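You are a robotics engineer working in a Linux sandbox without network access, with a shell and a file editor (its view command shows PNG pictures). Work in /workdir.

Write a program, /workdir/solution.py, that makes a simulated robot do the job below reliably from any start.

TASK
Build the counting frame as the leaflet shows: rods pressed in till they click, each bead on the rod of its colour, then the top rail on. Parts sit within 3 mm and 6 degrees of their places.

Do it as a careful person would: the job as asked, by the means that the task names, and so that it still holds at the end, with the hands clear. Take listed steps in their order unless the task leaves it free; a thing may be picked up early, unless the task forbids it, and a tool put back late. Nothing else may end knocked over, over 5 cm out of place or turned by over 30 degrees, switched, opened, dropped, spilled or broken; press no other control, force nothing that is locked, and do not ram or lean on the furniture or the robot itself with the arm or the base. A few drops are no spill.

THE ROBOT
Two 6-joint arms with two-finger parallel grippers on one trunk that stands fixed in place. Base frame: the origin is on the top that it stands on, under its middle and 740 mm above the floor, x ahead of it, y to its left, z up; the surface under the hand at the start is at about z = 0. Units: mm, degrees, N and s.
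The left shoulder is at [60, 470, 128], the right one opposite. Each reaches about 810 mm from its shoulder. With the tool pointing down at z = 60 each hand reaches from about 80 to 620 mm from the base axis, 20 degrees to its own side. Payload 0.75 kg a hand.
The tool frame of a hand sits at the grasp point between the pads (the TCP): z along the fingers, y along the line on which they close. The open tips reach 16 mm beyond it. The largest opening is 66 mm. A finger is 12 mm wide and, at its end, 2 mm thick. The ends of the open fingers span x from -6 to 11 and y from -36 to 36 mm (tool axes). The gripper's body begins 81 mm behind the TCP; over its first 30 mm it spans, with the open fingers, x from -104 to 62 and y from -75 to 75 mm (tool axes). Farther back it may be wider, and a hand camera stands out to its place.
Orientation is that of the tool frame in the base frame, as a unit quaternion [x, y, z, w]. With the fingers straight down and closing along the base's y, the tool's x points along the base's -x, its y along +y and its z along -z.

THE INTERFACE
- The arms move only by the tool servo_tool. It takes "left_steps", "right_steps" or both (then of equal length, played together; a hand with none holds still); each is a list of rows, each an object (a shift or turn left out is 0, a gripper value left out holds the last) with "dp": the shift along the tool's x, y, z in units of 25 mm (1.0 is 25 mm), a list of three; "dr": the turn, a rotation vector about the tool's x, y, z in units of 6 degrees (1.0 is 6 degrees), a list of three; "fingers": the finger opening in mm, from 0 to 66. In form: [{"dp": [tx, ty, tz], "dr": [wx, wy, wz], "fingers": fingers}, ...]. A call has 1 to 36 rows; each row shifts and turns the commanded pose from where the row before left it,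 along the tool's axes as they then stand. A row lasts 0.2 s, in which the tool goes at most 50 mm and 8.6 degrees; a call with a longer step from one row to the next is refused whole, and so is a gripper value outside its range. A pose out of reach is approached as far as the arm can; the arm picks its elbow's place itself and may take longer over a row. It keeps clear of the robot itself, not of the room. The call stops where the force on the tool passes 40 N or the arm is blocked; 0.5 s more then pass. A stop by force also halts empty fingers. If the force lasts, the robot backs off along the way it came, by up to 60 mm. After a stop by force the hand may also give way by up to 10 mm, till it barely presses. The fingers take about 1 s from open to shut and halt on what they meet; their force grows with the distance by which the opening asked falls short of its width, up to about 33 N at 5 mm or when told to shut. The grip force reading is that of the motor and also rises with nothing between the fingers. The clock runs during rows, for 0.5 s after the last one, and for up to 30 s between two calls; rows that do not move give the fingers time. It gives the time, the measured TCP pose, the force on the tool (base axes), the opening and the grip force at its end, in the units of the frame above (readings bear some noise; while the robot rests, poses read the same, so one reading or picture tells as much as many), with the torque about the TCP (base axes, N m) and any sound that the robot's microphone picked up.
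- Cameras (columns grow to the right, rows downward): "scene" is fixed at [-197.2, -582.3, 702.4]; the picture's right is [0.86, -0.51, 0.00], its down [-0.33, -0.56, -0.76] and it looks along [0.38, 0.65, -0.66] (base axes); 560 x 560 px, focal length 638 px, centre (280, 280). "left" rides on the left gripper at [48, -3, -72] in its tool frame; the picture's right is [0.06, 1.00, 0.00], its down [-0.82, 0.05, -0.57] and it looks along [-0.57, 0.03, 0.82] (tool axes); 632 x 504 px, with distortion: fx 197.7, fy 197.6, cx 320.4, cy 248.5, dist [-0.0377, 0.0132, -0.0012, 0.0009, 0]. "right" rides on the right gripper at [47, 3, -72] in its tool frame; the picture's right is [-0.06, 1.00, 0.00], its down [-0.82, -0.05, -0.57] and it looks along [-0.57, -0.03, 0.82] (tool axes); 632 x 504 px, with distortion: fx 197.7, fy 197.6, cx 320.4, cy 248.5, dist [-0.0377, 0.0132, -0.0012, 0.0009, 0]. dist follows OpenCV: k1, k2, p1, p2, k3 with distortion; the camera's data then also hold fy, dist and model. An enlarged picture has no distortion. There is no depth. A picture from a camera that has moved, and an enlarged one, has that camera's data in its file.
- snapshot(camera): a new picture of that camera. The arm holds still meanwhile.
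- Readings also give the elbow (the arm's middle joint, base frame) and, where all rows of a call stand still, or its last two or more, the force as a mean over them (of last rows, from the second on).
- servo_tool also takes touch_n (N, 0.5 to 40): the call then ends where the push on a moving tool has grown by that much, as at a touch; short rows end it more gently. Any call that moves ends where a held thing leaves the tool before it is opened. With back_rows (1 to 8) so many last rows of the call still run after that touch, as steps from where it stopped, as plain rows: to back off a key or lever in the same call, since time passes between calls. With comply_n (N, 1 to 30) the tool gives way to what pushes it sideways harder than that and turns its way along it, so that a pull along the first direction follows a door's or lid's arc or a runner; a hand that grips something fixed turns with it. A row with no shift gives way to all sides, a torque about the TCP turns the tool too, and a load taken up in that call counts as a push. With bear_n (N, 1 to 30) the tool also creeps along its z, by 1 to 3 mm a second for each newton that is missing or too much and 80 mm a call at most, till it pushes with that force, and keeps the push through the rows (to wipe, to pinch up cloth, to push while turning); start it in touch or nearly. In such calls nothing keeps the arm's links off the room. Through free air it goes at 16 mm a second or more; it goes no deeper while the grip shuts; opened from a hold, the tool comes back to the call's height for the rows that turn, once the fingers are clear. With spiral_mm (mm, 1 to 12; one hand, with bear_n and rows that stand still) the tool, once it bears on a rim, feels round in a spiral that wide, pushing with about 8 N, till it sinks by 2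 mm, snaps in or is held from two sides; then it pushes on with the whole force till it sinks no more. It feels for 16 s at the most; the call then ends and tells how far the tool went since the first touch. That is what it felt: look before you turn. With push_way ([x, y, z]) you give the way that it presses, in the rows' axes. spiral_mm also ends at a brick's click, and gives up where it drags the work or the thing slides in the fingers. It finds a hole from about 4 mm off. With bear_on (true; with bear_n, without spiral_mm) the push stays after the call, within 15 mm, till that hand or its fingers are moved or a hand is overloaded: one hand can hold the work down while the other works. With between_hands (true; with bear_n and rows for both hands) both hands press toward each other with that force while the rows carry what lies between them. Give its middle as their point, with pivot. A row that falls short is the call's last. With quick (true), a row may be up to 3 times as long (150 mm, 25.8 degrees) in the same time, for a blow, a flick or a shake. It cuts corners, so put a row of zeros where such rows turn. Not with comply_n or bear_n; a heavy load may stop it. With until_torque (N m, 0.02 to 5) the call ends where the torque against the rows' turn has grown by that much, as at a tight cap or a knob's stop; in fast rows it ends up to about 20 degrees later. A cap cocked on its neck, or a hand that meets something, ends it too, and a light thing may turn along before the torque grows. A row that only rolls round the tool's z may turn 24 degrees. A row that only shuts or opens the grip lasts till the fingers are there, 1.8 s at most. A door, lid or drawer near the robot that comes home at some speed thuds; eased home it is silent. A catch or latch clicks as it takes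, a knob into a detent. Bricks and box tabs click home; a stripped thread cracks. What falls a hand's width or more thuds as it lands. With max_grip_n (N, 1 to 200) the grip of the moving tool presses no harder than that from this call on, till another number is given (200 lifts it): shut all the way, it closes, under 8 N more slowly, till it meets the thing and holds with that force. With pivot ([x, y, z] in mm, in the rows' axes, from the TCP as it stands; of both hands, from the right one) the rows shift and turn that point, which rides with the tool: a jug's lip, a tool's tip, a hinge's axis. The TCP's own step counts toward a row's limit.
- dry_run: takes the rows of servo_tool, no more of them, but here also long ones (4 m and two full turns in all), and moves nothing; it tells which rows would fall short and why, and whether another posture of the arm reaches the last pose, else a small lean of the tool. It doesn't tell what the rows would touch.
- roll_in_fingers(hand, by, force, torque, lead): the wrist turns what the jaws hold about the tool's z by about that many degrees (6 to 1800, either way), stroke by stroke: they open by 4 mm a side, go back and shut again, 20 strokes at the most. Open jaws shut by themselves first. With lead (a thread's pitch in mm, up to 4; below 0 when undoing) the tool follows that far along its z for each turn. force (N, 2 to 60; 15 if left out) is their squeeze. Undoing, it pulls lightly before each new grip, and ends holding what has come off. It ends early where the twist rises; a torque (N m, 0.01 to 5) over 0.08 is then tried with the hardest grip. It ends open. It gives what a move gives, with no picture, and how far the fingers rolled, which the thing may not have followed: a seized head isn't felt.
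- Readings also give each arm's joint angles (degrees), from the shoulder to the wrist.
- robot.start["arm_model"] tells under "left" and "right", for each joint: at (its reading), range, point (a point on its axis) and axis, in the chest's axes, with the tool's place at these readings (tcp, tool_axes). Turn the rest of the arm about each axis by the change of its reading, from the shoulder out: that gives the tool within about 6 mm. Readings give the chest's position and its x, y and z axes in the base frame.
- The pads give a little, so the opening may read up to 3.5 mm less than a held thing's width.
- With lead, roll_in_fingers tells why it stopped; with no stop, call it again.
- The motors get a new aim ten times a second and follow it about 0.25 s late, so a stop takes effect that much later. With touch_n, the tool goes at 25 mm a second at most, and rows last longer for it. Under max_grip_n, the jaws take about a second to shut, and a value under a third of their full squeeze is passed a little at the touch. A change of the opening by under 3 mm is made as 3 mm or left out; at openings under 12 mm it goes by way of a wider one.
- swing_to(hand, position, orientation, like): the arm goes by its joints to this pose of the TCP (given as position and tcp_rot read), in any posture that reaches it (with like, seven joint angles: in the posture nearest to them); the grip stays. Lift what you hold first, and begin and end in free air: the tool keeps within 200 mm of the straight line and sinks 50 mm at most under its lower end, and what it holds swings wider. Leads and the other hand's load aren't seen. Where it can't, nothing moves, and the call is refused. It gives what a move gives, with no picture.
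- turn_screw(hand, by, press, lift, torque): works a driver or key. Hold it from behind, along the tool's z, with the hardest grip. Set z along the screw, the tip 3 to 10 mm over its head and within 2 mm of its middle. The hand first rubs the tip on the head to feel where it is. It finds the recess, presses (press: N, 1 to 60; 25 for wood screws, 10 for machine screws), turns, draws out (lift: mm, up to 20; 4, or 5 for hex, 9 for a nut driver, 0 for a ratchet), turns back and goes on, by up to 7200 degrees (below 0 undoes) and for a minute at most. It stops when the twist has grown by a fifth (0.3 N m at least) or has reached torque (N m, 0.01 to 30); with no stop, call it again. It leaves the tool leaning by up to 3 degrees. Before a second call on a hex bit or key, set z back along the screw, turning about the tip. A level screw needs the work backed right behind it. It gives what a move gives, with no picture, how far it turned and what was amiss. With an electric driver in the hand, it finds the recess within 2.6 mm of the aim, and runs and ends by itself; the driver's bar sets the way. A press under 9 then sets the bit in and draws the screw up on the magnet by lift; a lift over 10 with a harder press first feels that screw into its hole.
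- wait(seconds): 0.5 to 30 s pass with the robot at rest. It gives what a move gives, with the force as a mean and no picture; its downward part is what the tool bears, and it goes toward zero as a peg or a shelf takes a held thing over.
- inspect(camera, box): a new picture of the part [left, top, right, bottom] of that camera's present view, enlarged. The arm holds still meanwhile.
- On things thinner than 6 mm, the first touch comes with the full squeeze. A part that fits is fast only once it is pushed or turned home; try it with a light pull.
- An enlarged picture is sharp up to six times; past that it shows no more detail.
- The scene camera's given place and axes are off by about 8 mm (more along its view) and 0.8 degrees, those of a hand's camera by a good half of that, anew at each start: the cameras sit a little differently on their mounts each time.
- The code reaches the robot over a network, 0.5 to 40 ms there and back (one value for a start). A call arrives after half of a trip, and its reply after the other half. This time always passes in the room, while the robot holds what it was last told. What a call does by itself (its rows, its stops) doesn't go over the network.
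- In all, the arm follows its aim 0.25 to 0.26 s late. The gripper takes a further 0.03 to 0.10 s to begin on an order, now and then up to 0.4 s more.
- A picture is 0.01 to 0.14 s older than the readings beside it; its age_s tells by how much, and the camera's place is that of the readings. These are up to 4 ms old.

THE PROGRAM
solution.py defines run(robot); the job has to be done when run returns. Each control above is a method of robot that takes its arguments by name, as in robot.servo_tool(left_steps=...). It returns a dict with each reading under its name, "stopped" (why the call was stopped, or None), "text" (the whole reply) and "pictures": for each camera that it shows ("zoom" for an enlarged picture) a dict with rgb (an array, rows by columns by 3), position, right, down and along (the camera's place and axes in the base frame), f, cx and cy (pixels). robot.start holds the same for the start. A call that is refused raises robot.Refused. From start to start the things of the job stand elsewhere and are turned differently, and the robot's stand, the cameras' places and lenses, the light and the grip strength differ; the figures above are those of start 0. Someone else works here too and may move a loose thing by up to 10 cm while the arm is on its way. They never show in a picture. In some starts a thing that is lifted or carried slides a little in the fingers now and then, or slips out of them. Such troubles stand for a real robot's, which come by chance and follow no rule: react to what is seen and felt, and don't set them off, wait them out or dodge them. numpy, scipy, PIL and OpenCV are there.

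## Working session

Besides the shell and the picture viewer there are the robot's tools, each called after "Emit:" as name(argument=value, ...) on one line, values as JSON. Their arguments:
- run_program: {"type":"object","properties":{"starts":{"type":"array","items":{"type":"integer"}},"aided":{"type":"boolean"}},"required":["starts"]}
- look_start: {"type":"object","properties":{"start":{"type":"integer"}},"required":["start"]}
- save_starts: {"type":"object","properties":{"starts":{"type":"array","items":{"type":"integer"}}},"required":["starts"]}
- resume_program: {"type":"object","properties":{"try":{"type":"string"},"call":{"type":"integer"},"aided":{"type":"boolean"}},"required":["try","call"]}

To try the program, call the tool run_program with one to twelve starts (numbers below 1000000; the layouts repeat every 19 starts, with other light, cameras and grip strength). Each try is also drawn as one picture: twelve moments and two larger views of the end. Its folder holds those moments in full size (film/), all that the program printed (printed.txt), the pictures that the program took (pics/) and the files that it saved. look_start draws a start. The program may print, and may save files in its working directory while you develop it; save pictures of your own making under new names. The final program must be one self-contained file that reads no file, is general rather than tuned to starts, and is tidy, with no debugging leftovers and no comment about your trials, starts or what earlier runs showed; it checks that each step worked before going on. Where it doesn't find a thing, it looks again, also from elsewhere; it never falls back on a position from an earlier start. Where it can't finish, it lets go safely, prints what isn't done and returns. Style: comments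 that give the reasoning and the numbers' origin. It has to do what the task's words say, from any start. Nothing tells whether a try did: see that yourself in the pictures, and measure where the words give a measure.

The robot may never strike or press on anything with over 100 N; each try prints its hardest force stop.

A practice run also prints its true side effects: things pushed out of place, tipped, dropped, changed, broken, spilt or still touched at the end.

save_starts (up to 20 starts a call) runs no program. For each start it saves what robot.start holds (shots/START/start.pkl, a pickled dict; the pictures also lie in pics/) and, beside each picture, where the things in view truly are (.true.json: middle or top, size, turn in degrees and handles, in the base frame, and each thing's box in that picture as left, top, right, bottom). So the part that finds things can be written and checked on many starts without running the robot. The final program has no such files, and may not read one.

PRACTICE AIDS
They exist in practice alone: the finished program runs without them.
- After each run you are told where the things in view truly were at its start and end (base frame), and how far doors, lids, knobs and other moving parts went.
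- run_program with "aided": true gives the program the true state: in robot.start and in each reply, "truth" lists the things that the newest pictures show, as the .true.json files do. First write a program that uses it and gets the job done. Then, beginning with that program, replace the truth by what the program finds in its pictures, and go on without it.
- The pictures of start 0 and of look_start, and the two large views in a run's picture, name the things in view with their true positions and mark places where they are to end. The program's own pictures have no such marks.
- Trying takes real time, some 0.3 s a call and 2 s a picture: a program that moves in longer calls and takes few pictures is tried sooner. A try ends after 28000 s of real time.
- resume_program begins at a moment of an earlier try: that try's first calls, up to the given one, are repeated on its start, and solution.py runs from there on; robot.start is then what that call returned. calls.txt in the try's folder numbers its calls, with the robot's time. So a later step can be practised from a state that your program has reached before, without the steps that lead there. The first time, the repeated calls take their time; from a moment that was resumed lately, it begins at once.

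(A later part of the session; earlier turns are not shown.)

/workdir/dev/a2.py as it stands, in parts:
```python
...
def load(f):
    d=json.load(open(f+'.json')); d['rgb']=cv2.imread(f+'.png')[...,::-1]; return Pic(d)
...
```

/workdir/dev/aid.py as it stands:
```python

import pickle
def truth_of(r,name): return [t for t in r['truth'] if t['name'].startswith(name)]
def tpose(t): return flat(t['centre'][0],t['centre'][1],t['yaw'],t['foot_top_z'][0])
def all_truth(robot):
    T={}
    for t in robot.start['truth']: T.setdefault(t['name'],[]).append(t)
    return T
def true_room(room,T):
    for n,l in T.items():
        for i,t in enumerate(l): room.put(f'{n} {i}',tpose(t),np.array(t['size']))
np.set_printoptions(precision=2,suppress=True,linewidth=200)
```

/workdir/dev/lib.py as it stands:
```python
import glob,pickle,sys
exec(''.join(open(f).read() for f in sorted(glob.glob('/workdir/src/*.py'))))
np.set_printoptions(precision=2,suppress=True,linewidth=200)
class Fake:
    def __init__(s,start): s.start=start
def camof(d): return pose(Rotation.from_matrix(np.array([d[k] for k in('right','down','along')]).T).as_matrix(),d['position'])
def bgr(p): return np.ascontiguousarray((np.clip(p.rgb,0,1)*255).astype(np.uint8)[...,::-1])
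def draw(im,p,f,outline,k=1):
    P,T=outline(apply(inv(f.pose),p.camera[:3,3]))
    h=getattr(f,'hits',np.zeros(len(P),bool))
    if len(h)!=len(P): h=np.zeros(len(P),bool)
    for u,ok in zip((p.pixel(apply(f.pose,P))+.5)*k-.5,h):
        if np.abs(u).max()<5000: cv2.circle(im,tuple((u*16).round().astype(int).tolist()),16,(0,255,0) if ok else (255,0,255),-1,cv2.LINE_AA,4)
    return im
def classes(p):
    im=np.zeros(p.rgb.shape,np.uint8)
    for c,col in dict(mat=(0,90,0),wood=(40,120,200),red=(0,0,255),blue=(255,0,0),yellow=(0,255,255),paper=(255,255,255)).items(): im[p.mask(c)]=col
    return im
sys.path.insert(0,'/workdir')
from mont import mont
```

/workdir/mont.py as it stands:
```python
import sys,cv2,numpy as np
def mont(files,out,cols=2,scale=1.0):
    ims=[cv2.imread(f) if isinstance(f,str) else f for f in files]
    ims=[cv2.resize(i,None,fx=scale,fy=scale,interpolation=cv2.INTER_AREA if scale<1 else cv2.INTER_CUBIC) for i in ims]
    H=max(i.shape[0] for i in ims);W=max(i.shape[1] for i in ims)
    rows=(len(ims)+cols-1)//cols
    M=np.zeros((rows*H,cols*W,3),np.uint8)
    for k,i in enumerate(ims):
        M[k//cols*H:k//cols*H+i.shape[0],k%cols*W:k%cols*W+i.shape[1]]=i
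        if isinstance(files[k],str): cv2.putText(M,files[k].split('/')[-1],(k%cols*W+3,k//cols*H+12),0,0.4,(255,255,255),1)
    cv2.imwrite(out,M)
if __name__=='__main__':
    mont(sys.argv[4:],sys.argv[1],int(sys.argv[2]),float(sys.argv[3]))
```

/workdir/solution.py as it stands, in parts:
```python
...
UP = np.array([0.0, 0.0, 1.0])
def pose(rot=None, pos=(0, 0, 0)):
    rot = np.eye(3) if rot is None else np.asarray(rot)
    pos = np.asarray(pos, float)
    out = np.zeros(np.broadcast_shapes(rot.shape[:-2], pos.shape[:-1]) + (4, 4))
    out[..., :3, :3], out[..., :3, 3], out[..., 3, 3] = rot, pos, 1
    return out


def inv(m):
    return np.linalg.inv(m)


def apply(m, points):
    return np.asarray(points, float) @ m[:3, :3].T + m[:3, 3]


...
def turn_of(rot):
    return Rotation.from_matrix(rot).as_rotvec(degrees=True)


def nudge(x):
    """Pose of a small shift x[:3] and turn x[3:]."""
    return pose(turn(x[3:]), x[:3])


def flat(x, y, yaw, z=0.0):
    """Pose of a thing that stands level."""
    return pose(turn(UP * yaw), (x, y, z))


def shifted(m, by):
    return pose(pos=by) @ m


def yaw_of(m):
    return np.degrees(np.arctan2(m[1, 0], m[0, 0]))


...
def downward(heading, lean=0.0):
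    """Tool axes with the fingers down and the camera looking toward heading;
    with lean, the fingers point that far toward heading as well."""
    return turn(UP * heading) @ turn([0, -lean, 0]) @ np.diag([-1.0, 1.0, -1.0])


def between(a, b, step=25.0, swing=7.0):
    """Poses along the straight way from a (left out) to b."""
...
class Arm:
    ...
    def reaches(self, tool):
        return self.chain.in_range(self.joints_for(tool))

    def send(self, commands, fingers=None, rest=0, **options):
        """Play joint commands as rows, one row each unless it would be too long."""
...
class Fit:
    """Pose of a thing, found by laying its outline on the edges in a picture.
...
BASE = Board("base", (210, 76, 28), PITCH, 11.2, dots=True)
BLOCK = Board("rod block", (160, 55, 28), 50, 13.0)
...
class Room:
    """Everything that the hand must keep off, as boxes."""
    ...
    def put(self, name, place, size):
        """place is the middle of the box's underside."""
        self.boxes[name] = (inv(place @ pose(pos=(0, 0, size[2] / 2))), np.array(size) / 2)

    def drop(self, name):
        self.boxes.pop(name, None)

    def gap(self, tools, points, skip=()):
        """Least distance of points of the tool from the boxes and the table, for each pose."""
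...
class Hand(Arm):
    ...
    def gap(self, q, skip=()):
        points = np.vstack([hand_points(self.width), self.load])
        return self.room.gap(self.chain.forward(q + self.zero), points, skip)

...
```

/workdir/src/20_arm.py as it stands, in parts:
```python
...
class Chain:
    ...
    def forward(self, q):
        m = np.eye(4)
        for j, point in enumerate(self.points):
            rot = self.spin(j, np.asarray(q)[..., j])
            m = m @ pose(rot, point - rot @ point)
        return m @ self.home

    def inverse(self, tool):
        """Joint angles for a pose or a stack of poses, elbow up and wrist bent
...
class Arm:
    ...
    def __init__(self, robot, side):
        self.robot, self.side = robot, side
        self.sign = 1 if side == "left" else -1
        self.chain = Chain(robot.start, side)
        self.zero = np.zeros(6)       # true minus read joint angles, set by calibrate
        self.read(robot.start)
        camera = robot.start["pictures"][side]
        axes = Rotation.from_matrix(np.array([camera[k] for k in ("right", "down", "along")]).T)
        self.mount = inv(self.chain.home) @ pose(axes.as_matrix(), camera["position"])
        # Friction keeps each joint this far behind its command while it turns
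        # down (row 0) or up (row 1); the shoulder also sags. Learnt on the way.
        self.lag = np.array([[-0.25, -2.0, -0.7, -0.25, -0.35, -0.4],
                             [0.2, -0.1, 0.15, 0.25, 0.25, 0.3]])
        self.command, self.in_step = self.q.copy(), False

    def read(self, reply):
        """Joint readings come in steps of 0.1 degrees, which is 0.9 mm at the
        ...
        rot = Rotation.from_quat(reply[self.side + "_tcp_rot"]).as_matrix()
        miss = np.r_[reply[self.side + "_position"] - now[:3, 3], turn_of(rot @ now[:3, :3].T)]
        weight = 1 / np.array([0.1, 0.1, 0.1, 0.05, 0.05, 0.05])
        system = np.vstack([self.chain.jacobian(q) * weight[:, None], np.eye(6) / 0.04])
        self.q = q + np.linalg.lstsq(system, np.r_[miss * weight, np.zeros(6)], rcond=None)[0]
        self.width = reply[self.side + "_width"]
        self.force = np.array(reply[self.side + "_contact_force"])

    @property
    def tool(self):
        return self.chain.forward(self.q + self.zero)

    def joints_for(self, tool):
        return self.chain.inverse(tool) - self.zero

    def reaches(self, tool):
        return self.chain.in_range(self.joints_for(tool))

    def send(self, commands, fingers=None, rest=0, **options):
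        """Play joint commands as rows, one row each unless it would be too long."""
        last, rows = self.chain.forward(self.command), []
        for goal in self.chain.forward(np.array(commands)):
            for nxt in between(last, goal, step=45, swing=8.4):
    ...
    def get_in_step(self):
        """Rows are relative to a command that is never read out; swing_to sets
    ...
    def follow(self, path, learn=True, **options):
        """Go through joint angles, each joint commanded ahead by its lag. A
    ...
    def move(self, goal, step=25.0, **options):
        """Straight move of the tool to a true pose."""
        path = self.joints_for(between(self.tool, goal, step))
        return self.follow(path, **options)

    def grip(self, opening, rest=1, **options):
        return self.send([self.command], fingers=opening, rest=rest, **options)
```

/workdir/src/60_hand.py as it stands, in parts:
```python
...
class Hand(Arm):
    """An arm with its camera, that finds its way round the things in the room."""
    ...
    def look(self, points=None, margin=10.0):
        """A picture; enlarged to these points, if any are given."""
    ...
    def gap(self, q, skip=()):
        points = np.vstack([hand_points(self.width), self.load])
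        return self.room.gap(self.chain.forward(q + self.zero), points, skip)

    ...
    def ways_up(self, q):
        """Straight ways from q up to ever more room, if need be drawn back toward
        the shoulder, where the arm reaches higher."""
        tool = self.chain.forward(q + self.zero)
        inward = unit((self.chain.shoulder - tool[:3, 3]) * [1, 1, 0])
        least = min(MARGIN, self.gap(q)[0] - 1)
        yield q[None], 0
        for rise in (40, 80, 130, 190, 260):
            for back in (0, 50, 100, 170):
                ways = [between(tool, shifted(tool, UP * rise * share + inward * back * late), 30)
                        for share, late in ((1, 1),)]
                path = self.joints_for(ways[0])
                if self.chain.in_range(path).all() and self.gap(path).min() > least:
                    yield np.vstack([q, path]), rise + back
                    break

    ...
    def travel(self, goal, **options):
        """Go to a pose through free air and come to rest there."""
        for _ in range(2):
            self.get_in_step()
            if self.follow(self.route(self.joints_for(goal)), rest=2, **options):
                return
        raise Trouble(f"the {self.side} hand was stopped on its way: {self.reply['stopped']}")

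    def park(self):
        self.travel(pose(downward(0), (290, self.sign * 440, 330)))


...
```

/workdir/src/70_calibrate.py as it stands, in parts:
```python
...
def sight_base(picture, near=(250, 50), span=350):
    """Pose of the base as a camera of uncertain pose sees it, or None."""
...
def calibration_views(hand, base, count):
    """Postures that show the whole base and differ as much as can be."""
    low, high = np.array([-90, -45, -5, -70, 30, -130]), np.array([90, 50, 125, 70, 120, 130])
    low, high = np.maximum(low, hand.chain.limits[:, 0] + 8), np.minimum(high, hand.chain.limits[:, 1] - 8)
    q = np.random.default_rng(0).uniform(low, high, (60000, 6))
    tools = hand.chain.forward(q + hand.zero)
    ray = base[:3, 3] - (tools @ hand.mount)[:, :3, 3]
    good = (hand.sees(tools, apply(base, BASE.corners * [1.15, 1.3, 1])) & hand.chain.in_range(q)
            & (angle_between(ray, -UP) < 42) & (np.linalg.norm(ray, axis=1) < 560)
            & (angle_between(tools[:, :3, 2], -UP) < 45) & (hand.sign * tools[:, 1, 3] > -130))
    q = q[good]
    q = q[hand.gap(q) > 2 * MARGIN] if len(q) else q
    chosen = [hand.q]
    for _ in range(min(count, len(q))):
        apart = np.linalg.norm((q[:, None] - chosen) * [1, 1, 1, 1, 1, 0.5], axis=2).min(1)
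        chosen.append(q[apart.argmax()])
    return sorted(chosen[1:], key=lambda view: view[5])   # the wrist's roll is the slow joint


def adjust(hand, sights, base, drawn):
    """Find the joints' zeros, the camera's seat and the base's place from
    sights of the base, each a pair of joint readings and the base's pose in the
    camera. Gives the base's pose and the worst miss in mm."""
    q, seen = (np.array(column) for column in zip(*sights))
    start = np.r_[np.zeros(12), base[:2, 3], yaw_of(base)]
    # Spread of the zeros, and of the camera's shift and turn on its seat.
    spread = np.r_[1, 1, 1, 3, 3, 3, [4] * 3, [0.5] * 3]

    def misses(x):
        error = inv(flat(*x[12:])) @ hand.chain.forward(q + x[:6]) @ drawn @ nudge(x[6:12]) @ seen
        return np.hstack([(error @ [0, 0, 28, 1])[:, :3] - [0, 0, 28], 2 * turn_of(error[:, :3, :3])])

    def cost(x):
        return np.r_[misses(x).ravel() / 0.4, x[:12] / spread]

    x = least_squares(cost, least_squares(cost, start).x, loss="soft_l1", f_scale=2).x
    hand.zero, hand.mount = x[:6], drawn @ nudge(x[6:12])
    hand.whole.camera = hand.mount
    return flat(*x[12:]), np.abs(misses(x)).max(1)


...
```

```bash
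cd /workdir && python3 - <<'E'
import re
def sub(f,a,b,n=1):
    s=open(f).read(); assert a in s,(f,a); open(f,'w').write(s.replace(a,b))
sub('src/20_arm.py','''        self.zero = np.zeros(6)       # true minus read joint angles, set by calibrate
''','''        self.zero = np.zeros(6)       # true minus read joint angles, set by calibrate
        self.stand = np.eye(4)        # how far the arm's foot is from its drawn place, likewise
''')
sub('src/20_arm.py','''    @property
    def tool(self):
        return self.chain.forward(self.q + self.zero)

    def joints_for(self, tool):
        return self.chain.inverse(tool) - self.zero
''','''    def tool_at(self, q):
        return self.stand @ self.chain.forward(q + self.zero)

    @property
    def tool(self):
        return self.tool_at(self.q)

    def joints_for(self, tool):
        return self.chain.inverse(inv(self.stand) @ tool) - self.zero
''')
sub('src/60_hand.py','self.chain.forward(q + self.zero)','self.tool_at(q)')
sub('src/60_hand.py','''                ways = [between(tool, shifted(tool, UP * rise * share + inward * back * late), 30)
                        for share, late in ((1, 1),)]
                path = self.joints_for(ways[0])
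''','''                path = self.joints_for(between(tool, shifted(tool, UP * rise + inward * back), 30))
''')
s=open('src/70_calibrate.py').read()
s=s.replace('hand.chain.forward(q + hand.zero)','hand.tool_at(q)')
i=s.index('def adjust');
s=s[:i]+'''def adjust(hand, sights, base, drawn, doubt):
    """Find the joints' zeros, the camera's seat, the arm's stand and the base's
    place from sights of the base, each a pair of joint readings and the base's
    pose in the camera. doubt says how well base is known (mm and degrees).
    Gives the base's pose and each sight's miss in mm."""
    q, seen = (np.array(column) for column in zip(*sights))
    foot = pose(pos=hand.chain.shoulder * [1, 1, 0])
    # How far each unknown usually is from its drawn value, in the order of parts().
    spread = np.r_[[1] * 3, [3] * 3, [4] * 3, [0.4] * 3, 6, 6, 1, 0.6, 0.6, doubt]

    def parts(x):
        stand = foot @ nudge(np.r_[x[12:17], 0]) @ inv(foot)
        return x[:6], drawn @ nudge(x[6:12]), stand, base @ flat(*x[17:])

    def misses(x):
        zero, mount, stand, place = parts(x)
        error = inv(place) @ stand @ hand.chain.forward(q + zero) @ mount @ seen
        middle = BASE.holes[1]
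        return np.hstack([(error @ np.append(middle, 1))[:, :3] - middle, 3 * turn_of(error[:, :3, :3])])

    def cost(x):
        return np.r_[misses(x).ravel() / 0.35, x / spread]   # sights scatter by 0.35 mm and 0.12 degrees

    x = least_squares(cost, np.zeros(20), x_scale=spread).x
    hand.zero, hand.mount, hand.stand, place = parts(x)
    hand.whole.camera = hand.mount
    return place, np.abs(misses(x)).max(1)


def calibrate(hand, base, known=False):
    """The fingertips lie up to 6 degrees from where they are read, mostly because
    each joint's zero is off. Sights of the base from several sides bring that
    down to about half a mm. Gives the base's pose."""
    drawn, sights, found = hand.mount, [], base
    doubt = (0.3, 0.3, 0.1) if known else (100, 100, 30)
    for q in calibration_views(hand, base, 8):
        hand.travel(hand.tool_at(q))
        picture = hand.look(apply(found, BASE.corners), margin=45 if len(sights) < 2 else 20)
        place = sight_base(picture, found[:2, 3], 170)
        if place is not None:
            sights.append((hand.q, inv(picture.camera) @ place))
            found, miss = adjust(hand, sights, base, drawn, doubt)
    print(hand.side, 'cal', len(sights), hand.zero, hand.mount[:3, 3], found[:2, 3], yaw_of(found), miss)
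    return found
'''
open('src/70_calibrate.py','w').write(s)
E
cat >> dev/aid.py <<'E'
PICS=[]
def keep(tag,p,**k):
    PICS.append(dict(tag=tag,rgb=(p.rgb*255).clip(0,255).astype(np.uint8),focal=p.focal,centre=p.centre,lens=p.lens,camera=p.camera,**k))
    pickle.dump(PICS,open('pics.pkl','wb'))
    return p
def show(A,tag,goal=None):
    r=A.reply; s=A.side
    txt=' '.join(l for l in r['text'].split('\n') if 'sound' in l.lower() or 'click' in l.lower() or 'heard' in l.lower())
    print(tag,'tcp',A.tool[:3,3],('miss',(A.tool[:3,3]-goal[:3,3]).round(2).tolist(),turn_of(A.tool[:3,:3]@goal[:3,:3].T).round(2).tolist()) if goal is not None else '','F',A.force,'w',A.width,'g',r[s+'_finger_force'],r['stopped'] or '',txt)
def prepare(robot,sides=('left',)):
    room=Room(); H={s:Hand(robot,s,room) for s in('left','right')}
    T=all_truth(robot); base=tb=tpose(T['counting frame base'][0])
    room.put('unseen',flat(500,0,0),(800,1000,270))
    for A in H.values():
        A.get_in_step(); A.move(shifted(A.tool,[0,0,115]))
    for A in H.values(): A.park()
    for i,s in enumerate(sides):
        base=calibrate(H[s],base,i>0); H[s].park()
    room.drop('unseen'); M=base@inv(tb)
    P={n:[M@tpose(t) for t in l] for n,l in T.items()}
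    for n,l in T.items():
        for i,t in enumerate(l):
            if n=='leaflet': room.put('leaflet',P[n][i]@flat(0,40,0),(420,113,265))
            else: room.put(f'{n} {i}',P[n][i],np.array(t['size']))
    return room,H,P,M
def settle(A,goal,point=(0,0,0),tol=0.6,tries=6):
    target=goal
    for k in range(tries):
        path=A.joints_for(np.concatenate([between(A.tool,shifted(target,UP*8),10),between(shifted(target,UP*8),target,3)]))
        A.follow(path,rest=1)
        miss=apply(goal,point)-apply(A.tool,point)
        print('   settle',miss)
        if np.hypot(*miss[:2])<tol: break
        target=shifted(target,0.7*miss)
    return target
LEVEL=(20,20,1.5,0.4,0.4,8)
E
cat > dev/e9.py <<'E'
def run(robot):
    room,H,P,M=prepare(robot); A=H['left']; base=P['counting frame base'][0]; block=P['rod block'][0]
    hd=0
    rod=apply(block,BLOCK.holes[1])
    A.grip(30)
    A.travel(pose(downward(hd),rod*[1,1,0]+[0,0,175]))
    p=keep('block',A.look(apply(block,np.vstack([BLOCK.corners,BLOCK.holes+[0,0,103]]))))
    f=Fit(p,BLOCK.outline,block,LEVEL,5); print('block',f.support,f.pose[:3,3],turn_of(f.pose[:3,:3]),block[:3,3]); block=f.pose
    rod=apply(block,BLOCK.holes[1]); 
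    keep('rod',A.look(np.array([rod,rod+[0,0,103]])),rod=rod)
    g=pose(downward(hd),rod*[1,1,0]+[0,0,95])
    A.move(shifted(g,UP*15),step=15); settle(A,g,tol=1.0); show(A,'at rod',g)
    keep('open',A.look(np.array([rod,rod+[0,0,103]]),margin=25),tool=A.tool,rod=rod)
    A.grip(0,rest=2); show(A,'shut',g); own=inv(A.tool)@pose(pos=rod*[1,1,0]+[0,0,7])
    keep('shut',A.look(np.array([rod,rod+[0,0,103]]),margin=25),tool=A.tool,rod=rod)
    A.move(shifted(g,UP*150),step=10,rest=2); show(A,'lifted',shifted(g,UP*150))
    tip=own[:3,3]; print('tip',tip)
    pts=np.array([tip,[0,0,16]])
    keep('held',A.look(apply(A.tool,pts),margin=8),tool=A.tool,own=own)
    room.drop('rod 1'); A.load=np.array([tip*k for k in np.linspace(0,1,10)])
    hole=apply(base,BASE.holes[1])
    g=pose(downward(hd),hole-downward(hd)@tip)
    A.travel(shifted(g,UP*30))
    p=keep('base',A.look(apply(base,BASE.corners)),tool=A.tool,own=own)
    f=Fit(p,BASE.outline,base,LEVEL,4); print('base',f.support,f.pose[:3,3],turn_of(f.pose[:3,:3]),base[:3,3]); base=f.pose
    hole=apply(base,BASE.holes[1]); g=pose(downward(hd),hole-downward(hd)@tip)
    t=settle(A,shifted(g,UP*4),tip); show(A,'above',g)
    keep('above',A.look(hole[None],margin=20),tool=A.tool,own=own,base=base)
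    for d in range(2,40,2):
        A.follow(A.joints_for(shifted(t,-UP*d)[None]),learn=False); show(A,f'down {d}',g)
        if d==8 or 'click' in A.reply['text']: print(A.reply['text']); keep('down',A.look(hole[None],margin=20),tool=A.tool,own=own,base=base)
        if A.force[2]>34 or not A.in_step: break
    keep('end',A.look(hole[None],margin=20),tool=A.tool,own=own,base=base)
    A.move(shifted(A.tool,UP*0.5)); show(A,'relax',g)
    A.grip(30,rest=2); A.move(shifted(A.tool,UP*70),step=10,rest=2)
    keep('left',A.look(np.array([hole,hole+[0,0,110]]),margin=15),tool=A.tool,base=base)
E
cat src/*.py dev/aid.py dev/e9.py > solution.py
```

```text
(no output)
```

Emit:
run_program(starts=[7], aided=true)

```text
start 7: the program ran to its end; ended at 90 s after 68 calls; force stops 0; side effects: none; picture: runs/011_start7/film.png
truly, at the start (base frame, mm): counting frame base middle [161.0, 103.0, 14.0], turned 64.0 degrees; top rail middle [181.0, 345.0, 7.0], turned 51.0 degrees; bead middle [136.0, -168.0, 12.0], turned -56.0 degrees; bead middle [164.0, -216.0, 12.0], turned -56.0 degrees; bead middle [196.0, -262.0, 12.0], turned -56.0 degrees; bead middle [179.0, -136.0, 12.0], turned -56.0 degrees; bead middle [214.0, -179.0, 12.0], turned -56.0 degrees; bead middle [245.0, -233.0, 12.0], turned -56.0 degrees; bead middle [231.0, -101.0, 12.0], turned -56.0 degrees; bead middle [265.0, -151.0, 12.0], turned -56.0 degrees; bead middle [294.0, -198.0, 12.0], turned -56.0 degrees; rod middle [332.0, 268.0, 69.0], turned -97.0 degrees; rod middle [325.0, 218.0, 69.0], turned -97.0 degrees; rod middle [319.0, 168.0, 69.0], turned -97.0 degrees; leaflet middle [528.0, 69.0, 133.0], turned -89.0 degrees; rod block middle [325.0, 218.0, 14.0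], turned -97.0 degrees
truly, at the end (base frame, mm): counting frame base middle [161.0, 104.0, 14.0], turned 64.0 degrees; top rail middle [181.0, 345.0, 7.0], turned 51.0 degrees; bead middle [136.0, -168.0, 12.0], turned -56.0 degrees; bead middle [164.0, -216.0, 12.0], turned -56.0 degrees; bead middle [196.0, -262.0, 12.0], turned -56.0 degrees; bead middle [179.0, -136.0, 12.0], turned -56.0 degrees; bead middle [214.0, -179.0, 12.0], turned -56.0 degrees; bead middle [245.0, -233.0, 12.0], turned -56.0 degrees; bead middle [231.0, -101.0, 12.0], turned -56.0 degrees; bead middle [265.0, -151.0, 12.0], turned -56.0 degrees; bead middle [294.0, -198.0, 12.0], turned -56.0 degrees; rod middle [336.0, 263.0, 69.0], turned -97.0 degrees; rod middle [161.0, 104.0, 70.0], turned -98.0 degrees; rod middle [324.0, 164.0, 69.0], turned -97.0 degrees; rod block middle [330.0, 214.0, 14.0], turned -97.0 degrees; bead tray middle [214.0, -183.0, 6.0], turned -56.0 degrees
 0.0, 103.3, 0.5, 69.7, 74.4]
left_elbow: [85.9, 378.0, 419.1]
right_position: [284.6, -438.7, 333.5]
right_tcp_rot: [-0.002, 1.0, 0.004, 0.012]
right_contact_force: [0.6, 0.8, -0.1]
right_moment: [0.01, -0.01, 0.02]
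right_width: 65.9
right_finger_force: 0.1
right_joint angles: [7.7, -22.4, 0.0, 91.9, 0.3, 109.1, 7.6]
right_elbow: [1.1, -478.0, 428.0]
left joints allow a turn about the tool's z of: [250.0, -100.0]
chest position: [0.0, -0.0, 128.0]
chest axes: [[1.0, 0.0, 0.0], [0.0, 1.0, 0.0], [0.0, 0.0, 1.0]]
down 10 tcp [163.47 104.97 111.36] ('miss', [-0.19, 0.04, -3.02], [-0.22, -0.22, -0.04]) F [-0.3 -2.8  4.9] w 8.6 g 27.0  
down 12 tcp [163.17 105.58 108.24] ('miss', [-0.49, 0.65, -6.13], [-0.08, -0.15, -0.04]) F [ 0.4 -3.4  6.1] w 8.6 g 27.0  
down 14 tcp [163.5  105.02 104.98] ('miss', [-0.17, 0.09, -9.39], [0.11, -0.06, -0.0]) F [-0.4 -2.4  5. ] w 8.6 g 26.6  
down 16 tcp [163.38 105.22 104.2 ] ('miss', [-0.28, 0.29, -10.17], [0.06, 0.03, -0.12]) F [ 0.8 -7.9  0.8] w 8.6 g 27.1  
down 18 tcp [163.31 105.19 101.91] ('miss', [-0.35, 0.26, -12.46], [-0.19, -0.03, -0.08]) F [  3.6 -12.4   1.3] w 8.6 g 27.1  
down 20 tcp [163.28 105.39  99.14] ('miss', [-0.38, 0.46, -15.23], [0.14, 0.09, -0.06]) F [ 0.9 -0.4  4.4] w 8.6 g 27.3  
down 22 tcp [163.38 105.01  98.71] ('miss', [-0.28, 0.08, -15.67], [0.11, 0.09, -0.06]) F [ 0.8 -5.7  1.3] w 8.6 g 27.0  
down 24 tcp [163.52 104.9   96.22] ('miss', [-0.14, -0.03, -18.15], [-0.3, 0.0, -0.13]) F [  2.3 -11.7   1.9] w 8.6 g 26.7  
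down 26 tcp [163.53 105.15  95.51] ('miss', [-0.14, 0.22, -18.86], [-0.31, -0.01, -0.13]) F [-0.6 -1.1 10.7] w 8.6 g 27.1  
down 28 tcp [163.63 104.73  95.31] ('miss', [-0.04, -0.2, -19.07], [-0.44, -0.04, -0.13]) F [-0.3 -1.7 13.9] w 8.6 g 27.3  
down 30 tcp [163.75 104.29  95.09] ('miss', [0.09, -0.64, -19.28], [-0.6, -0.08, -0.08]) F [ 0.9 -1.1 17.1] w 9.0 g 26.8  
down 32 tcp [163.93 104.    94.14] ('miss', [0.26, -0.92, -20.24], [-0.72, -0.12, -0.07]) F [-0.4 -1.9 22. ] w 9.0 g 27.4  heard: snap
down 34 tcp [163.9  103.72  94.14] ('miss', [0.23, -1.21, -20.23], [-0.86, -0.1, -0.05]) F [-0.1 -2.5 24.8] w 9.0 g 27.1  
down 36 tcp [164.03 103.45  93.85] ('miss', [0.36, -1.48, -20.52], [-0.97, -0.16, -0.06]) F [ 0.3 -2.3 25.9] w 9.0 g 26.7  
down 38 tcp [163.98 103.5   92.02] ('miss', [0.31, -1.42, -22.36], [-1.16, -0.22, -0.12]) F [-0.5 -2.  26.3] w 9.0 g 27.0  
relax tcp [163.96 104.21  91.64] ('miss', [0.29, -0.71, -22.73], [-1.01, -0.2, -0.11]) F [-0.6  1.2 21.7] w 9.0 g 27.1
```

```bash
cd /workdir && grep -v "^left_\|^right_\|^chest" runs/011_start7/printed.txt | head -40; cat > dev/mp.py <<'E'
import pickle,sys,cv2,numpy as np
sys.path.insert(0,'/workdir')
from mont import mont
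P=pickle.load(open(sys.argv[1]+'/pics.pkl','rb'))
sel=sys.argv[4:]
ims=[]
for i,e in enumerate(P):
    if sel and not any(s==str(i) or (not s.isdigit() and e['tag'].startswith(s)) for s in sel): continue
    im=np.ascontiguousarray(e['rgb'][...,::-1]); cv2.putText(im,f"{i} {e['tag']}",(5,20),0,0.7,(255,255,255),2); ims.append(im)
mont(ims,'/workdir/v/a.png',int(sys.argv[2]),float(sys.argv[3]))
E
python3 dev/mp.py runs/011_start7 4 0.65
```

```text
left cal 8 [ 0.    0.43 -0.41 -0.33 -0.04 -0.34] [ 45.78  -2.62 -67.32] [163.72 104.01] 64.00487505727523 [0.72 0.73 0.4  0.83 0.28 0.3  0.21 0.37]
block 0.9056603773584906 [327.45 218.89  -0.45] [ -0.18   0.21 -97.05] [327.71 219.03   0.  ]
   settle [-0.09 -0.41  0.48]
at rod tcp [327.66 219.28  94.52] ('miss', [0.09, 0.41, -0.48], [0.23, -0.04, 0.18]) F [ 2.2 -2.9  7.1] w 30.0 g 0.1  
shut tcp [327.52 219.36  93.25] ('miss', [-0.04, 0.49, -1.75], [0.37, 0.08, 0.16]) F [-0.1  0.1  5.1] w 8.6 g 27.0  
lifted tcp [332.07 215.3  250.64] ('miss', [4.51, -3.57, 5.64], [-0.78, -0.69, 0.28]) F [-8.4  8.2 -8.4] w 8.6 g 27.1  
tip [-0.16 -1.04 86.25]
base 0.7578947368421053 [163.86 103.91   0.13] [-0.   -0.08 63.96] [163.72 104.01   0.  ]
   settle [0.05 0.88 1.73]
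   settle [-1.05 -2.11  1.53]
   settle [-0.6   2.12 -1.42]
   settle [ 0.48 -0.77  1.49]
   settle [ 0.7  -0.09 -0.17]
   settle [ 0.21  1.33 -0.94]
above tcp [163.39 103.27 119.32] ('miss', [-0.27, -1.66, 4.95], [0.22, -0.04, -0.1]) F [ 1.2 -2.   4.6] w 8.6 g 27.1  
down 2 tcp [163.04 104.26 115.94] ('miss', [-0.63, -0.67, 1.56], [0.15, 0.03, -0.06]) F [  2.9 -12.2   1.4] w 8.6 g 27.4  
down 4 tcp [163.07 103.99 114.31] ('miss', [-0.59, -0.94, -0.06], [-0.1, -0.04, -0.02]) F [  2.6 -12.2   2.1] w 8.6 g 26.6  
down 6 tcp [162.87 104.67 113.64] ('miss', [-0.79, -0.26, -0.74], [-0.16, -0.04, -0.01]) F [ 3.2 -7.4  0.6] w 8.6 g 26.8  
down 8 tcp [162.94 104.82 113.52] ('miss', [-0.72, -0.11, -0.85], [-0.16, -0.05, -0.01]) F [ 2.5 -9.2  3.2] w 8.6 g 27.1  
t: 74.4
left joints allow a turn about the tool's z of: [250.0, -100.0]
down 10 tcp [163.47 104.97 111.36] ('miss', [-0.19, 0.04, -3.02], [-0.22, -0.22, -0.04]) F [-0.3 -2.8  4.9] w 8.6 g 27.0  
down 12 tcp [163.17 105.58 108.24] ('miss', [-0.49, 0.65, -6.13], [-0.08, -0.15, -0.04]) F [ 0.4 -3.4  6.1] w 8.6 g 27.0  
down 14 tcp [163.5  105.02 104.98] ('miss', [-0.17, 0.09, -9.39], [0.11, -0.06, -0.0]) F [-0.4 -2.4  5. ] w 8.6 g 26.6  
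down 16 tcp [163.38 105.22 104.2 ] ('miss', [-0.28, 0.29, -10.17], [0.06, 0.03, -0.12]) F [ 0.8 -7.9  0.8] w 8.6 g 27.1  
down 18 tcp [163.31 105.19 101.91] ('miss', [-0.35, 0.26, -12.46], [-0.19, -0.03, -0.08]) F [  3.6 -12.4   1.3] w 8.6 g 27.1  
down 20 tcp [163.28 105.39  99.14] ('miss', [-0.38, 0.46, -15.23], [0.14, 0.09, -0.06]) F [ 0.9 -0.4  4.4] w 8.6 g 27.3  
down 22 tcp [163.38 105.01  98.71] ('miss', [-0.28, 0.08, -15.67], [0.11, 0.09, -0.06]) F [ 0.8 -5.7  1.3] w 8.6 g 27.0  
down 24 tcp [163.52 104.9   96.22] ('miss', [-0.14, -0.03, -18.15], [-0.3, 0.0, -0.13]) F [  2.3 -11.7   1.9] w 8.6 g 26.7  
down 26 tcp [163.53 105.15  95.51] ('miss', [-0.14, 0.22, -18.86], [-0.31, -0.01, -0.13]) F [-0.6 -1.1 10.7] w 8.6 g 27.1  
down 28 tcp [163.63 104.73  95.31] ('miss', [-0.04, -0.2, -19.07], [-0.44, -0.04, -0.13]) F [-0.3 -1.7 13.9] w 8.6 g 27.3  
down 30 tcp [163.75 104.29  95.09] ('miss', [0.09, -0.64, -19.28], [-0.6, -0.08, -0.08]) F [ 0.9 -1.1 17.1] w 9.0 g 26.8  
down 32 tcp [163.93 104.    94.14] ('miss', [0.26, -0.92, -20.24], [-0.72, -0.12, -0.07]) F [-0.4 -1.9 22. ] w 9.0 g 27.4  heard: snap
down 34 tcp [163.9  103.72  94.14] ('miss', [0.23, -1.21, -20.23], [-0.86, -0.1, -0.05]) F [-0.1 -2.5 24.8] w 9.0 g 27.1  
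down 36 tcp [164.03 103.45  93.85] ('miss', [0.36, -1.48, -20.52], [-0.97, -0.16, -0.06]) F [ 0.3 -2.3 25.9] w 9.0 g 26.7  
down 38 tcp [163.98 103.5   92.02] ('miss', [0.31, -1.42, -22.36], [-1.16, -0.22, -0.12]) F [-0.5 -2.  26.3] w 9.0 g 27.0  
relax tcp [163.96 104.21  91.64] ('miss', [0.29, -0.71, -22.73], [-1.01, -0.2, -0.11]) F [-0.6  1.2 21.7] w 9.0 g 27.1  
```

View /workdir/v/a.png

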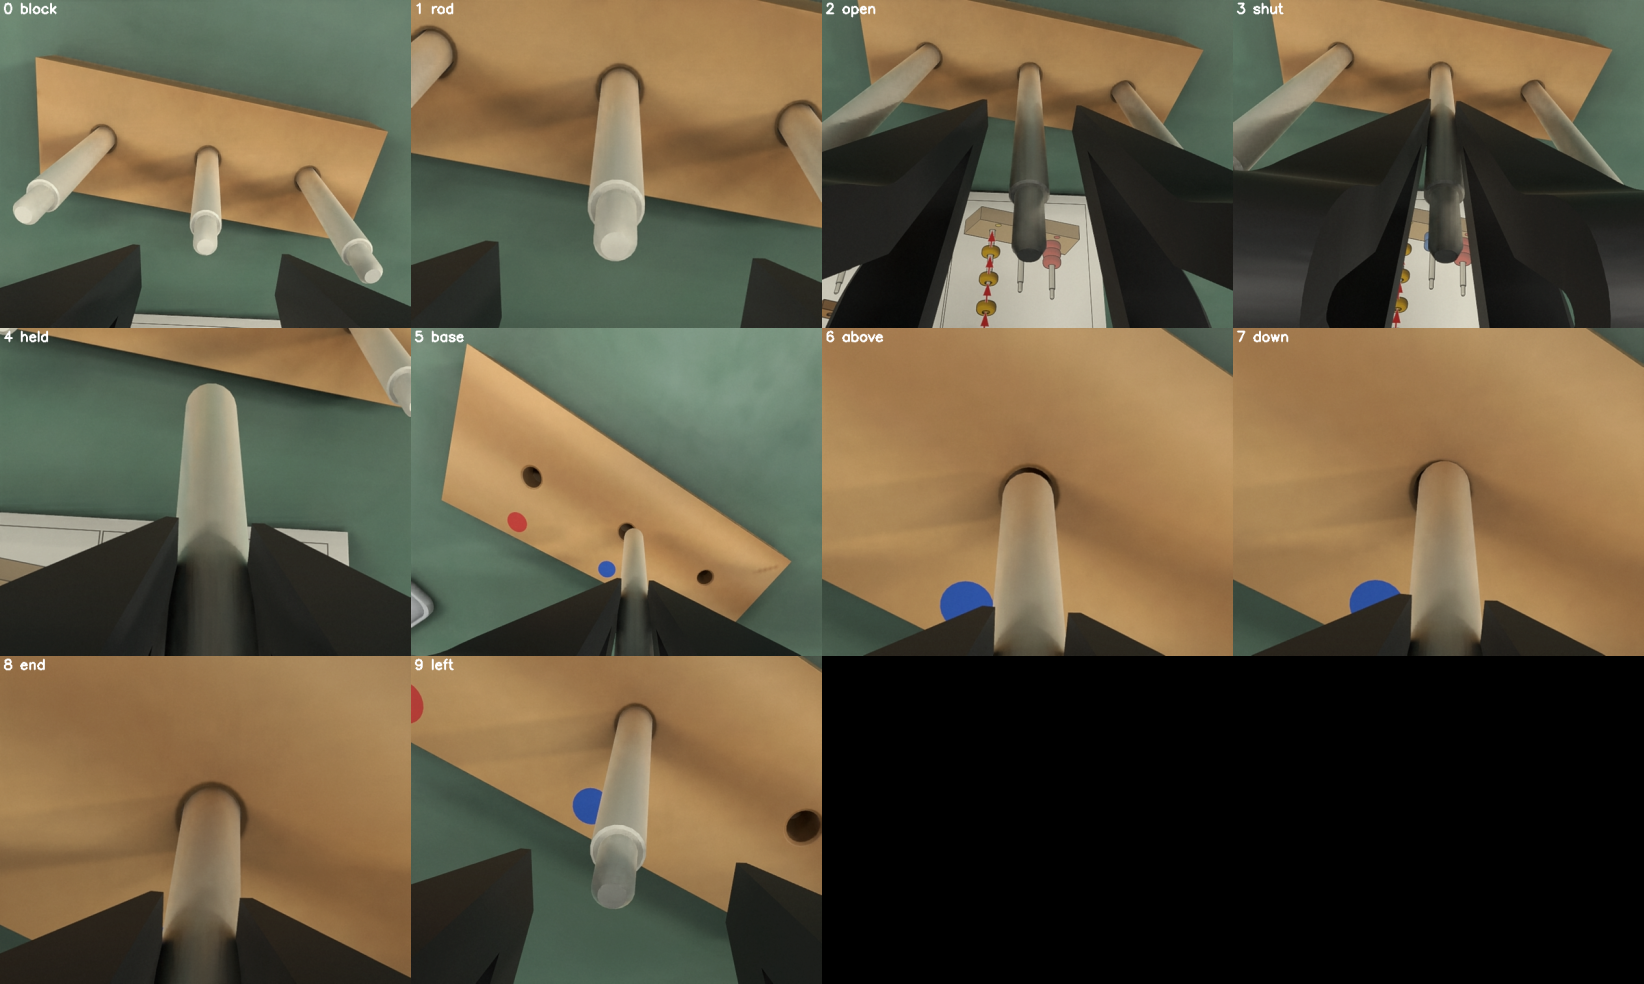

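```bash
cd /workdir && tail -22 runs/011_start7/calls.txt | cut -c1-260
cat > dev/e10.py <<'E'
def run(robot):
    room=Room(); H={s:Hand(robot,s,room) for s in('left','right')}
    room.put('unseen',flat(500,0,0),(800,1000,270))
    for A in H.values():
        A.get_in_step(); A.move(shifted(A.tool,[0,0,115]))
    for A in H.values(): A.park()
    room.drop('unseen'); true_room(room,all_truth(robot)); room.put('low',flat(300,0,0),(900,1200,40))
    rng=np.random.default_rng(0); out=[]
    for A in H.values():
        n=0
        while n<14:
            g=pose(downward(rng.uniform(-90,90),rng.uniform(0,25)),[rng.uniform(0,450),A.sign*rng.uniform(-60,400),rng.uniform(110,260)])
            q=A.joints_for(g)
            if not A.reaches(g) or A.gap(q)[0]<55: continue
            try: A.travel(g)
            except Trouble: continue
            n+=1
            out.append(dict(side=A.side,kind='travel',q0=A.q,q=A.q,cmd=A.command,F=A.force,M=A.reply[A.side+'_moment']))
            A.in_step=False; A.get_in_step(); c=A.command.copy()
            d=rng.choice([-1,1],6)
            for k in range(4):
                if k==2: d=rng.choice([-1,1],6)
                d=-d; q0=A.q; c0=A.command
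                amp=np.array([1.2,2.2,1.5,1.5,1.5,1.5])
                A.send(np.linspace(c0,c+d*amp,4 if n%2 else 8)[1:],rest=1)
                out.append(dict(side=A.side,kind='fast' if n%2 else 'slow',q0=q0,q=A.q,cmd=A.command,F=A.force,M=A.reply[A.side+'_moment']))
        A.park()
    pickle.dump(dict(start=robot.start,out=out),open('log.pkl','wb'))
E
cat src/*.py dev/aid.py dev/e10.py > solution.py
```

```text
47 74.4 s servo_tool
48 74.5 s inspect
49 75.2 s servo_tool
50 75.9 s servo_tool
51 76.6 s servo_tool
52 77.3 s servo_tool
53 78.0 s servo_tool
54 78.8 s servo_tool
55 79.5 s servo_tool
56 80.2 s servo_tool
57 80.9 s servo_tool
58 81.6 s servo_tool
59 82.3 s servo_tool
60 83.0 s servo_tool
61 83.8 s servo_tool
62 84.5 s servo_tool
63 85.2 s servo_tool
64 85.2 s inspect
65 85.9 s servo_tool
66 87.5 s servo_tool
67 89.8 s servo_tool
68 89.8 s inspect
```

Emit:
run_program(starts=[7,9], aided=true)

```text
start 7: the program ran to its end; ended at 318 s after 176 calls; force stops 0; side effects: none; picture: runs/012_start7/film.png
truly, at the start (base frame, mm): counting frame base middle [161.0, 103.0, 14.0], turned 64.0 degrees; top rail middle [181.0, 345.0, 7.0], turned 51.0 degrees; bead middle [136.0, -168.0, 12.0], turned -56.0 degrees; bead middle [164.0, -216.0, 12.0], turned -56.0 degrees; bead middle [196.0, -262.0, 12.0], turned -56.0 degrees; bead middle [179.0, -136.0, 12.0], turned -56.0 degrees; bead middle [214.0, -179.0, 12.0], turned -56.0 degrees; bead middle [245.0, -233.0, 12.0], turned -56.0 degrees; bead middle [231.0, -101.0, 12.0], turned -56.0 degrees; bead middle [265.0, -151.0, 12.0], turned -56.0 degrees; bead middle [294.0, -198.0, 12.0], turned -56.0 degrees; rod middle [332.0, 268.0, 69.0], turned -97.0 degrees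; rod middle [325.0, 218.0, 69.0], turned -97.0 degrees; rod middle [319.0, 168.0, 69.0], turned -97.0 degrees; leaflet middle [528.0, 69.0, 133.0], turned -89.0 degrees; rod block middle [325.0, 218.0, 14.0], turned -97.0 degrees
truly, at the end (base frame, mm): counting frame base middle [161.0, 103.0, 14.0], turned 64.0 degrees; top rail middle [181.0, 345.0, 7.0], turned 51.0 degrees; bead middle [136.0, -168.0, 12.0], turned -56.0 degrees; bead middle [164.0, -216.0, 12.0], turned -56.0 degrees; bead middle [196.0, -262.0, 12.0], turned -56.0 degrees; bead middle [179.0, -136.0, 12.0], turned -56.0 degrees; bead middle [214.0, -179.0, 12.0], turned -56.0 degrees; bead middle [245.0, -233.0, 12.0], turned -56.0 degrees; bead middle [231.0, -101.0, 12.0], turned -56.0 degrees; bead middle [265.0, -151.0, 12.0], turned -56.0 degrees; bead middle [294.0, -198.0, 12.0], turned -56.0 degrees; rod middle [332.0, 268.0, 69.0], turned -97.0 degrees; rod middle [325.0, 218.0, 69.0], turned -97.0 degrees; rod middle [319.0, 168.0, 69.0], turned -97.0 degrees; rod block middle [325.0, 218.0, 14.0], turned -97.0 degrees; bead tray middle [214.0, -183.0, 6.0], turned -56.0 degrees

start 9: the program ran to its end; ended at 320 s after 177 calls; force stops 0; side effects: none; picture: runs/012_start9/film.png
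truly, at the start (base frame, mm): counting frame base middle [271.0, 66.0, 14.0], turned 169.0 degrees; top rail middle [170.0, -74.0, 7.0], turned -17.0 degrees; bead middle [190.0, -203.0, 12.0], turned -116.0 degrees; bead middle [162.0, -252.0, 12.0], turned -116.0 degrees; bead middle [138.0, -302.0, 12.0], turned -116.0 degrees; bead middle [239.0, -225.0, 12.0], turned -116.0 degrees; bead middle [219.0, -277.0, 12.0], turned -116.0 degrees; bead middle [188.0, -330.0, 12.0], turned -116.0 degrees; bead middle [296.0, -253.0, 12.0], turned -116.0 degrees; bead middle [268.0, -307.0, 12.0], turned -116.0 degrees; bead middle [242.0, -355.0, 12.0], turned -116.0 degrees; rod middle [211.0, 346.0, 69.0], turned -70.0 degrees; rod middle [229.0, 299.0, 69.0], turned -70.0 degrees; rod middle [246.0, 252.0, 69.0], turned -70.0 degrees; leaflet middle [556.0, 34.0, 133.0], turned -91.0 degrees; bead tray middle [215.0, -278.0, 6.0], turned -116.0 degrees
truly, at the end (base frame, mm): counting frame base middle [271.0, 66.0, 14.0], turned 169.0 degrees; top rail middle [170.0, -74.0, 7.0], turned -17.0 degrees; bead middle [190.0, -203.0, 12.0], turned -116.0 degrees; bead middle [162.0, -252.0, 12.0], turned -116.0 degrees; bead middle [138.0, -302.0, 12.0], turned -116.0 degrees; bead middle [239.0, -225.0, 12.0], turned -116.0 degrees; bead middle [219.0, -277.0, 12.0], turned -116.0 degrees; bead middle [188.0, -330.0, 12.0], turned -116.0 degrees; bead middle [296.0, -253.0, 12.0], turned -116.0 degrees; bead middle [268.0, -307.0, 12.0], turned -116.0 degrees; bead middle [242.0, -355.0, 12.0], turned -116.0 degrees; rod middle [211.0, 346.0, 69.0], turned -70.0 degrees; rod middle [229.0, 299.0, 69.0], turned -70.0 degrees; rod middle [246.0, 252.0, 69.0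], turned -70.0 degrees; rod block middle [229.0, 299.0, 14.0], turned -70.0 degrees; bead tray middle [215.0, -278.0, 6.0], turned -116.0 degrees
```

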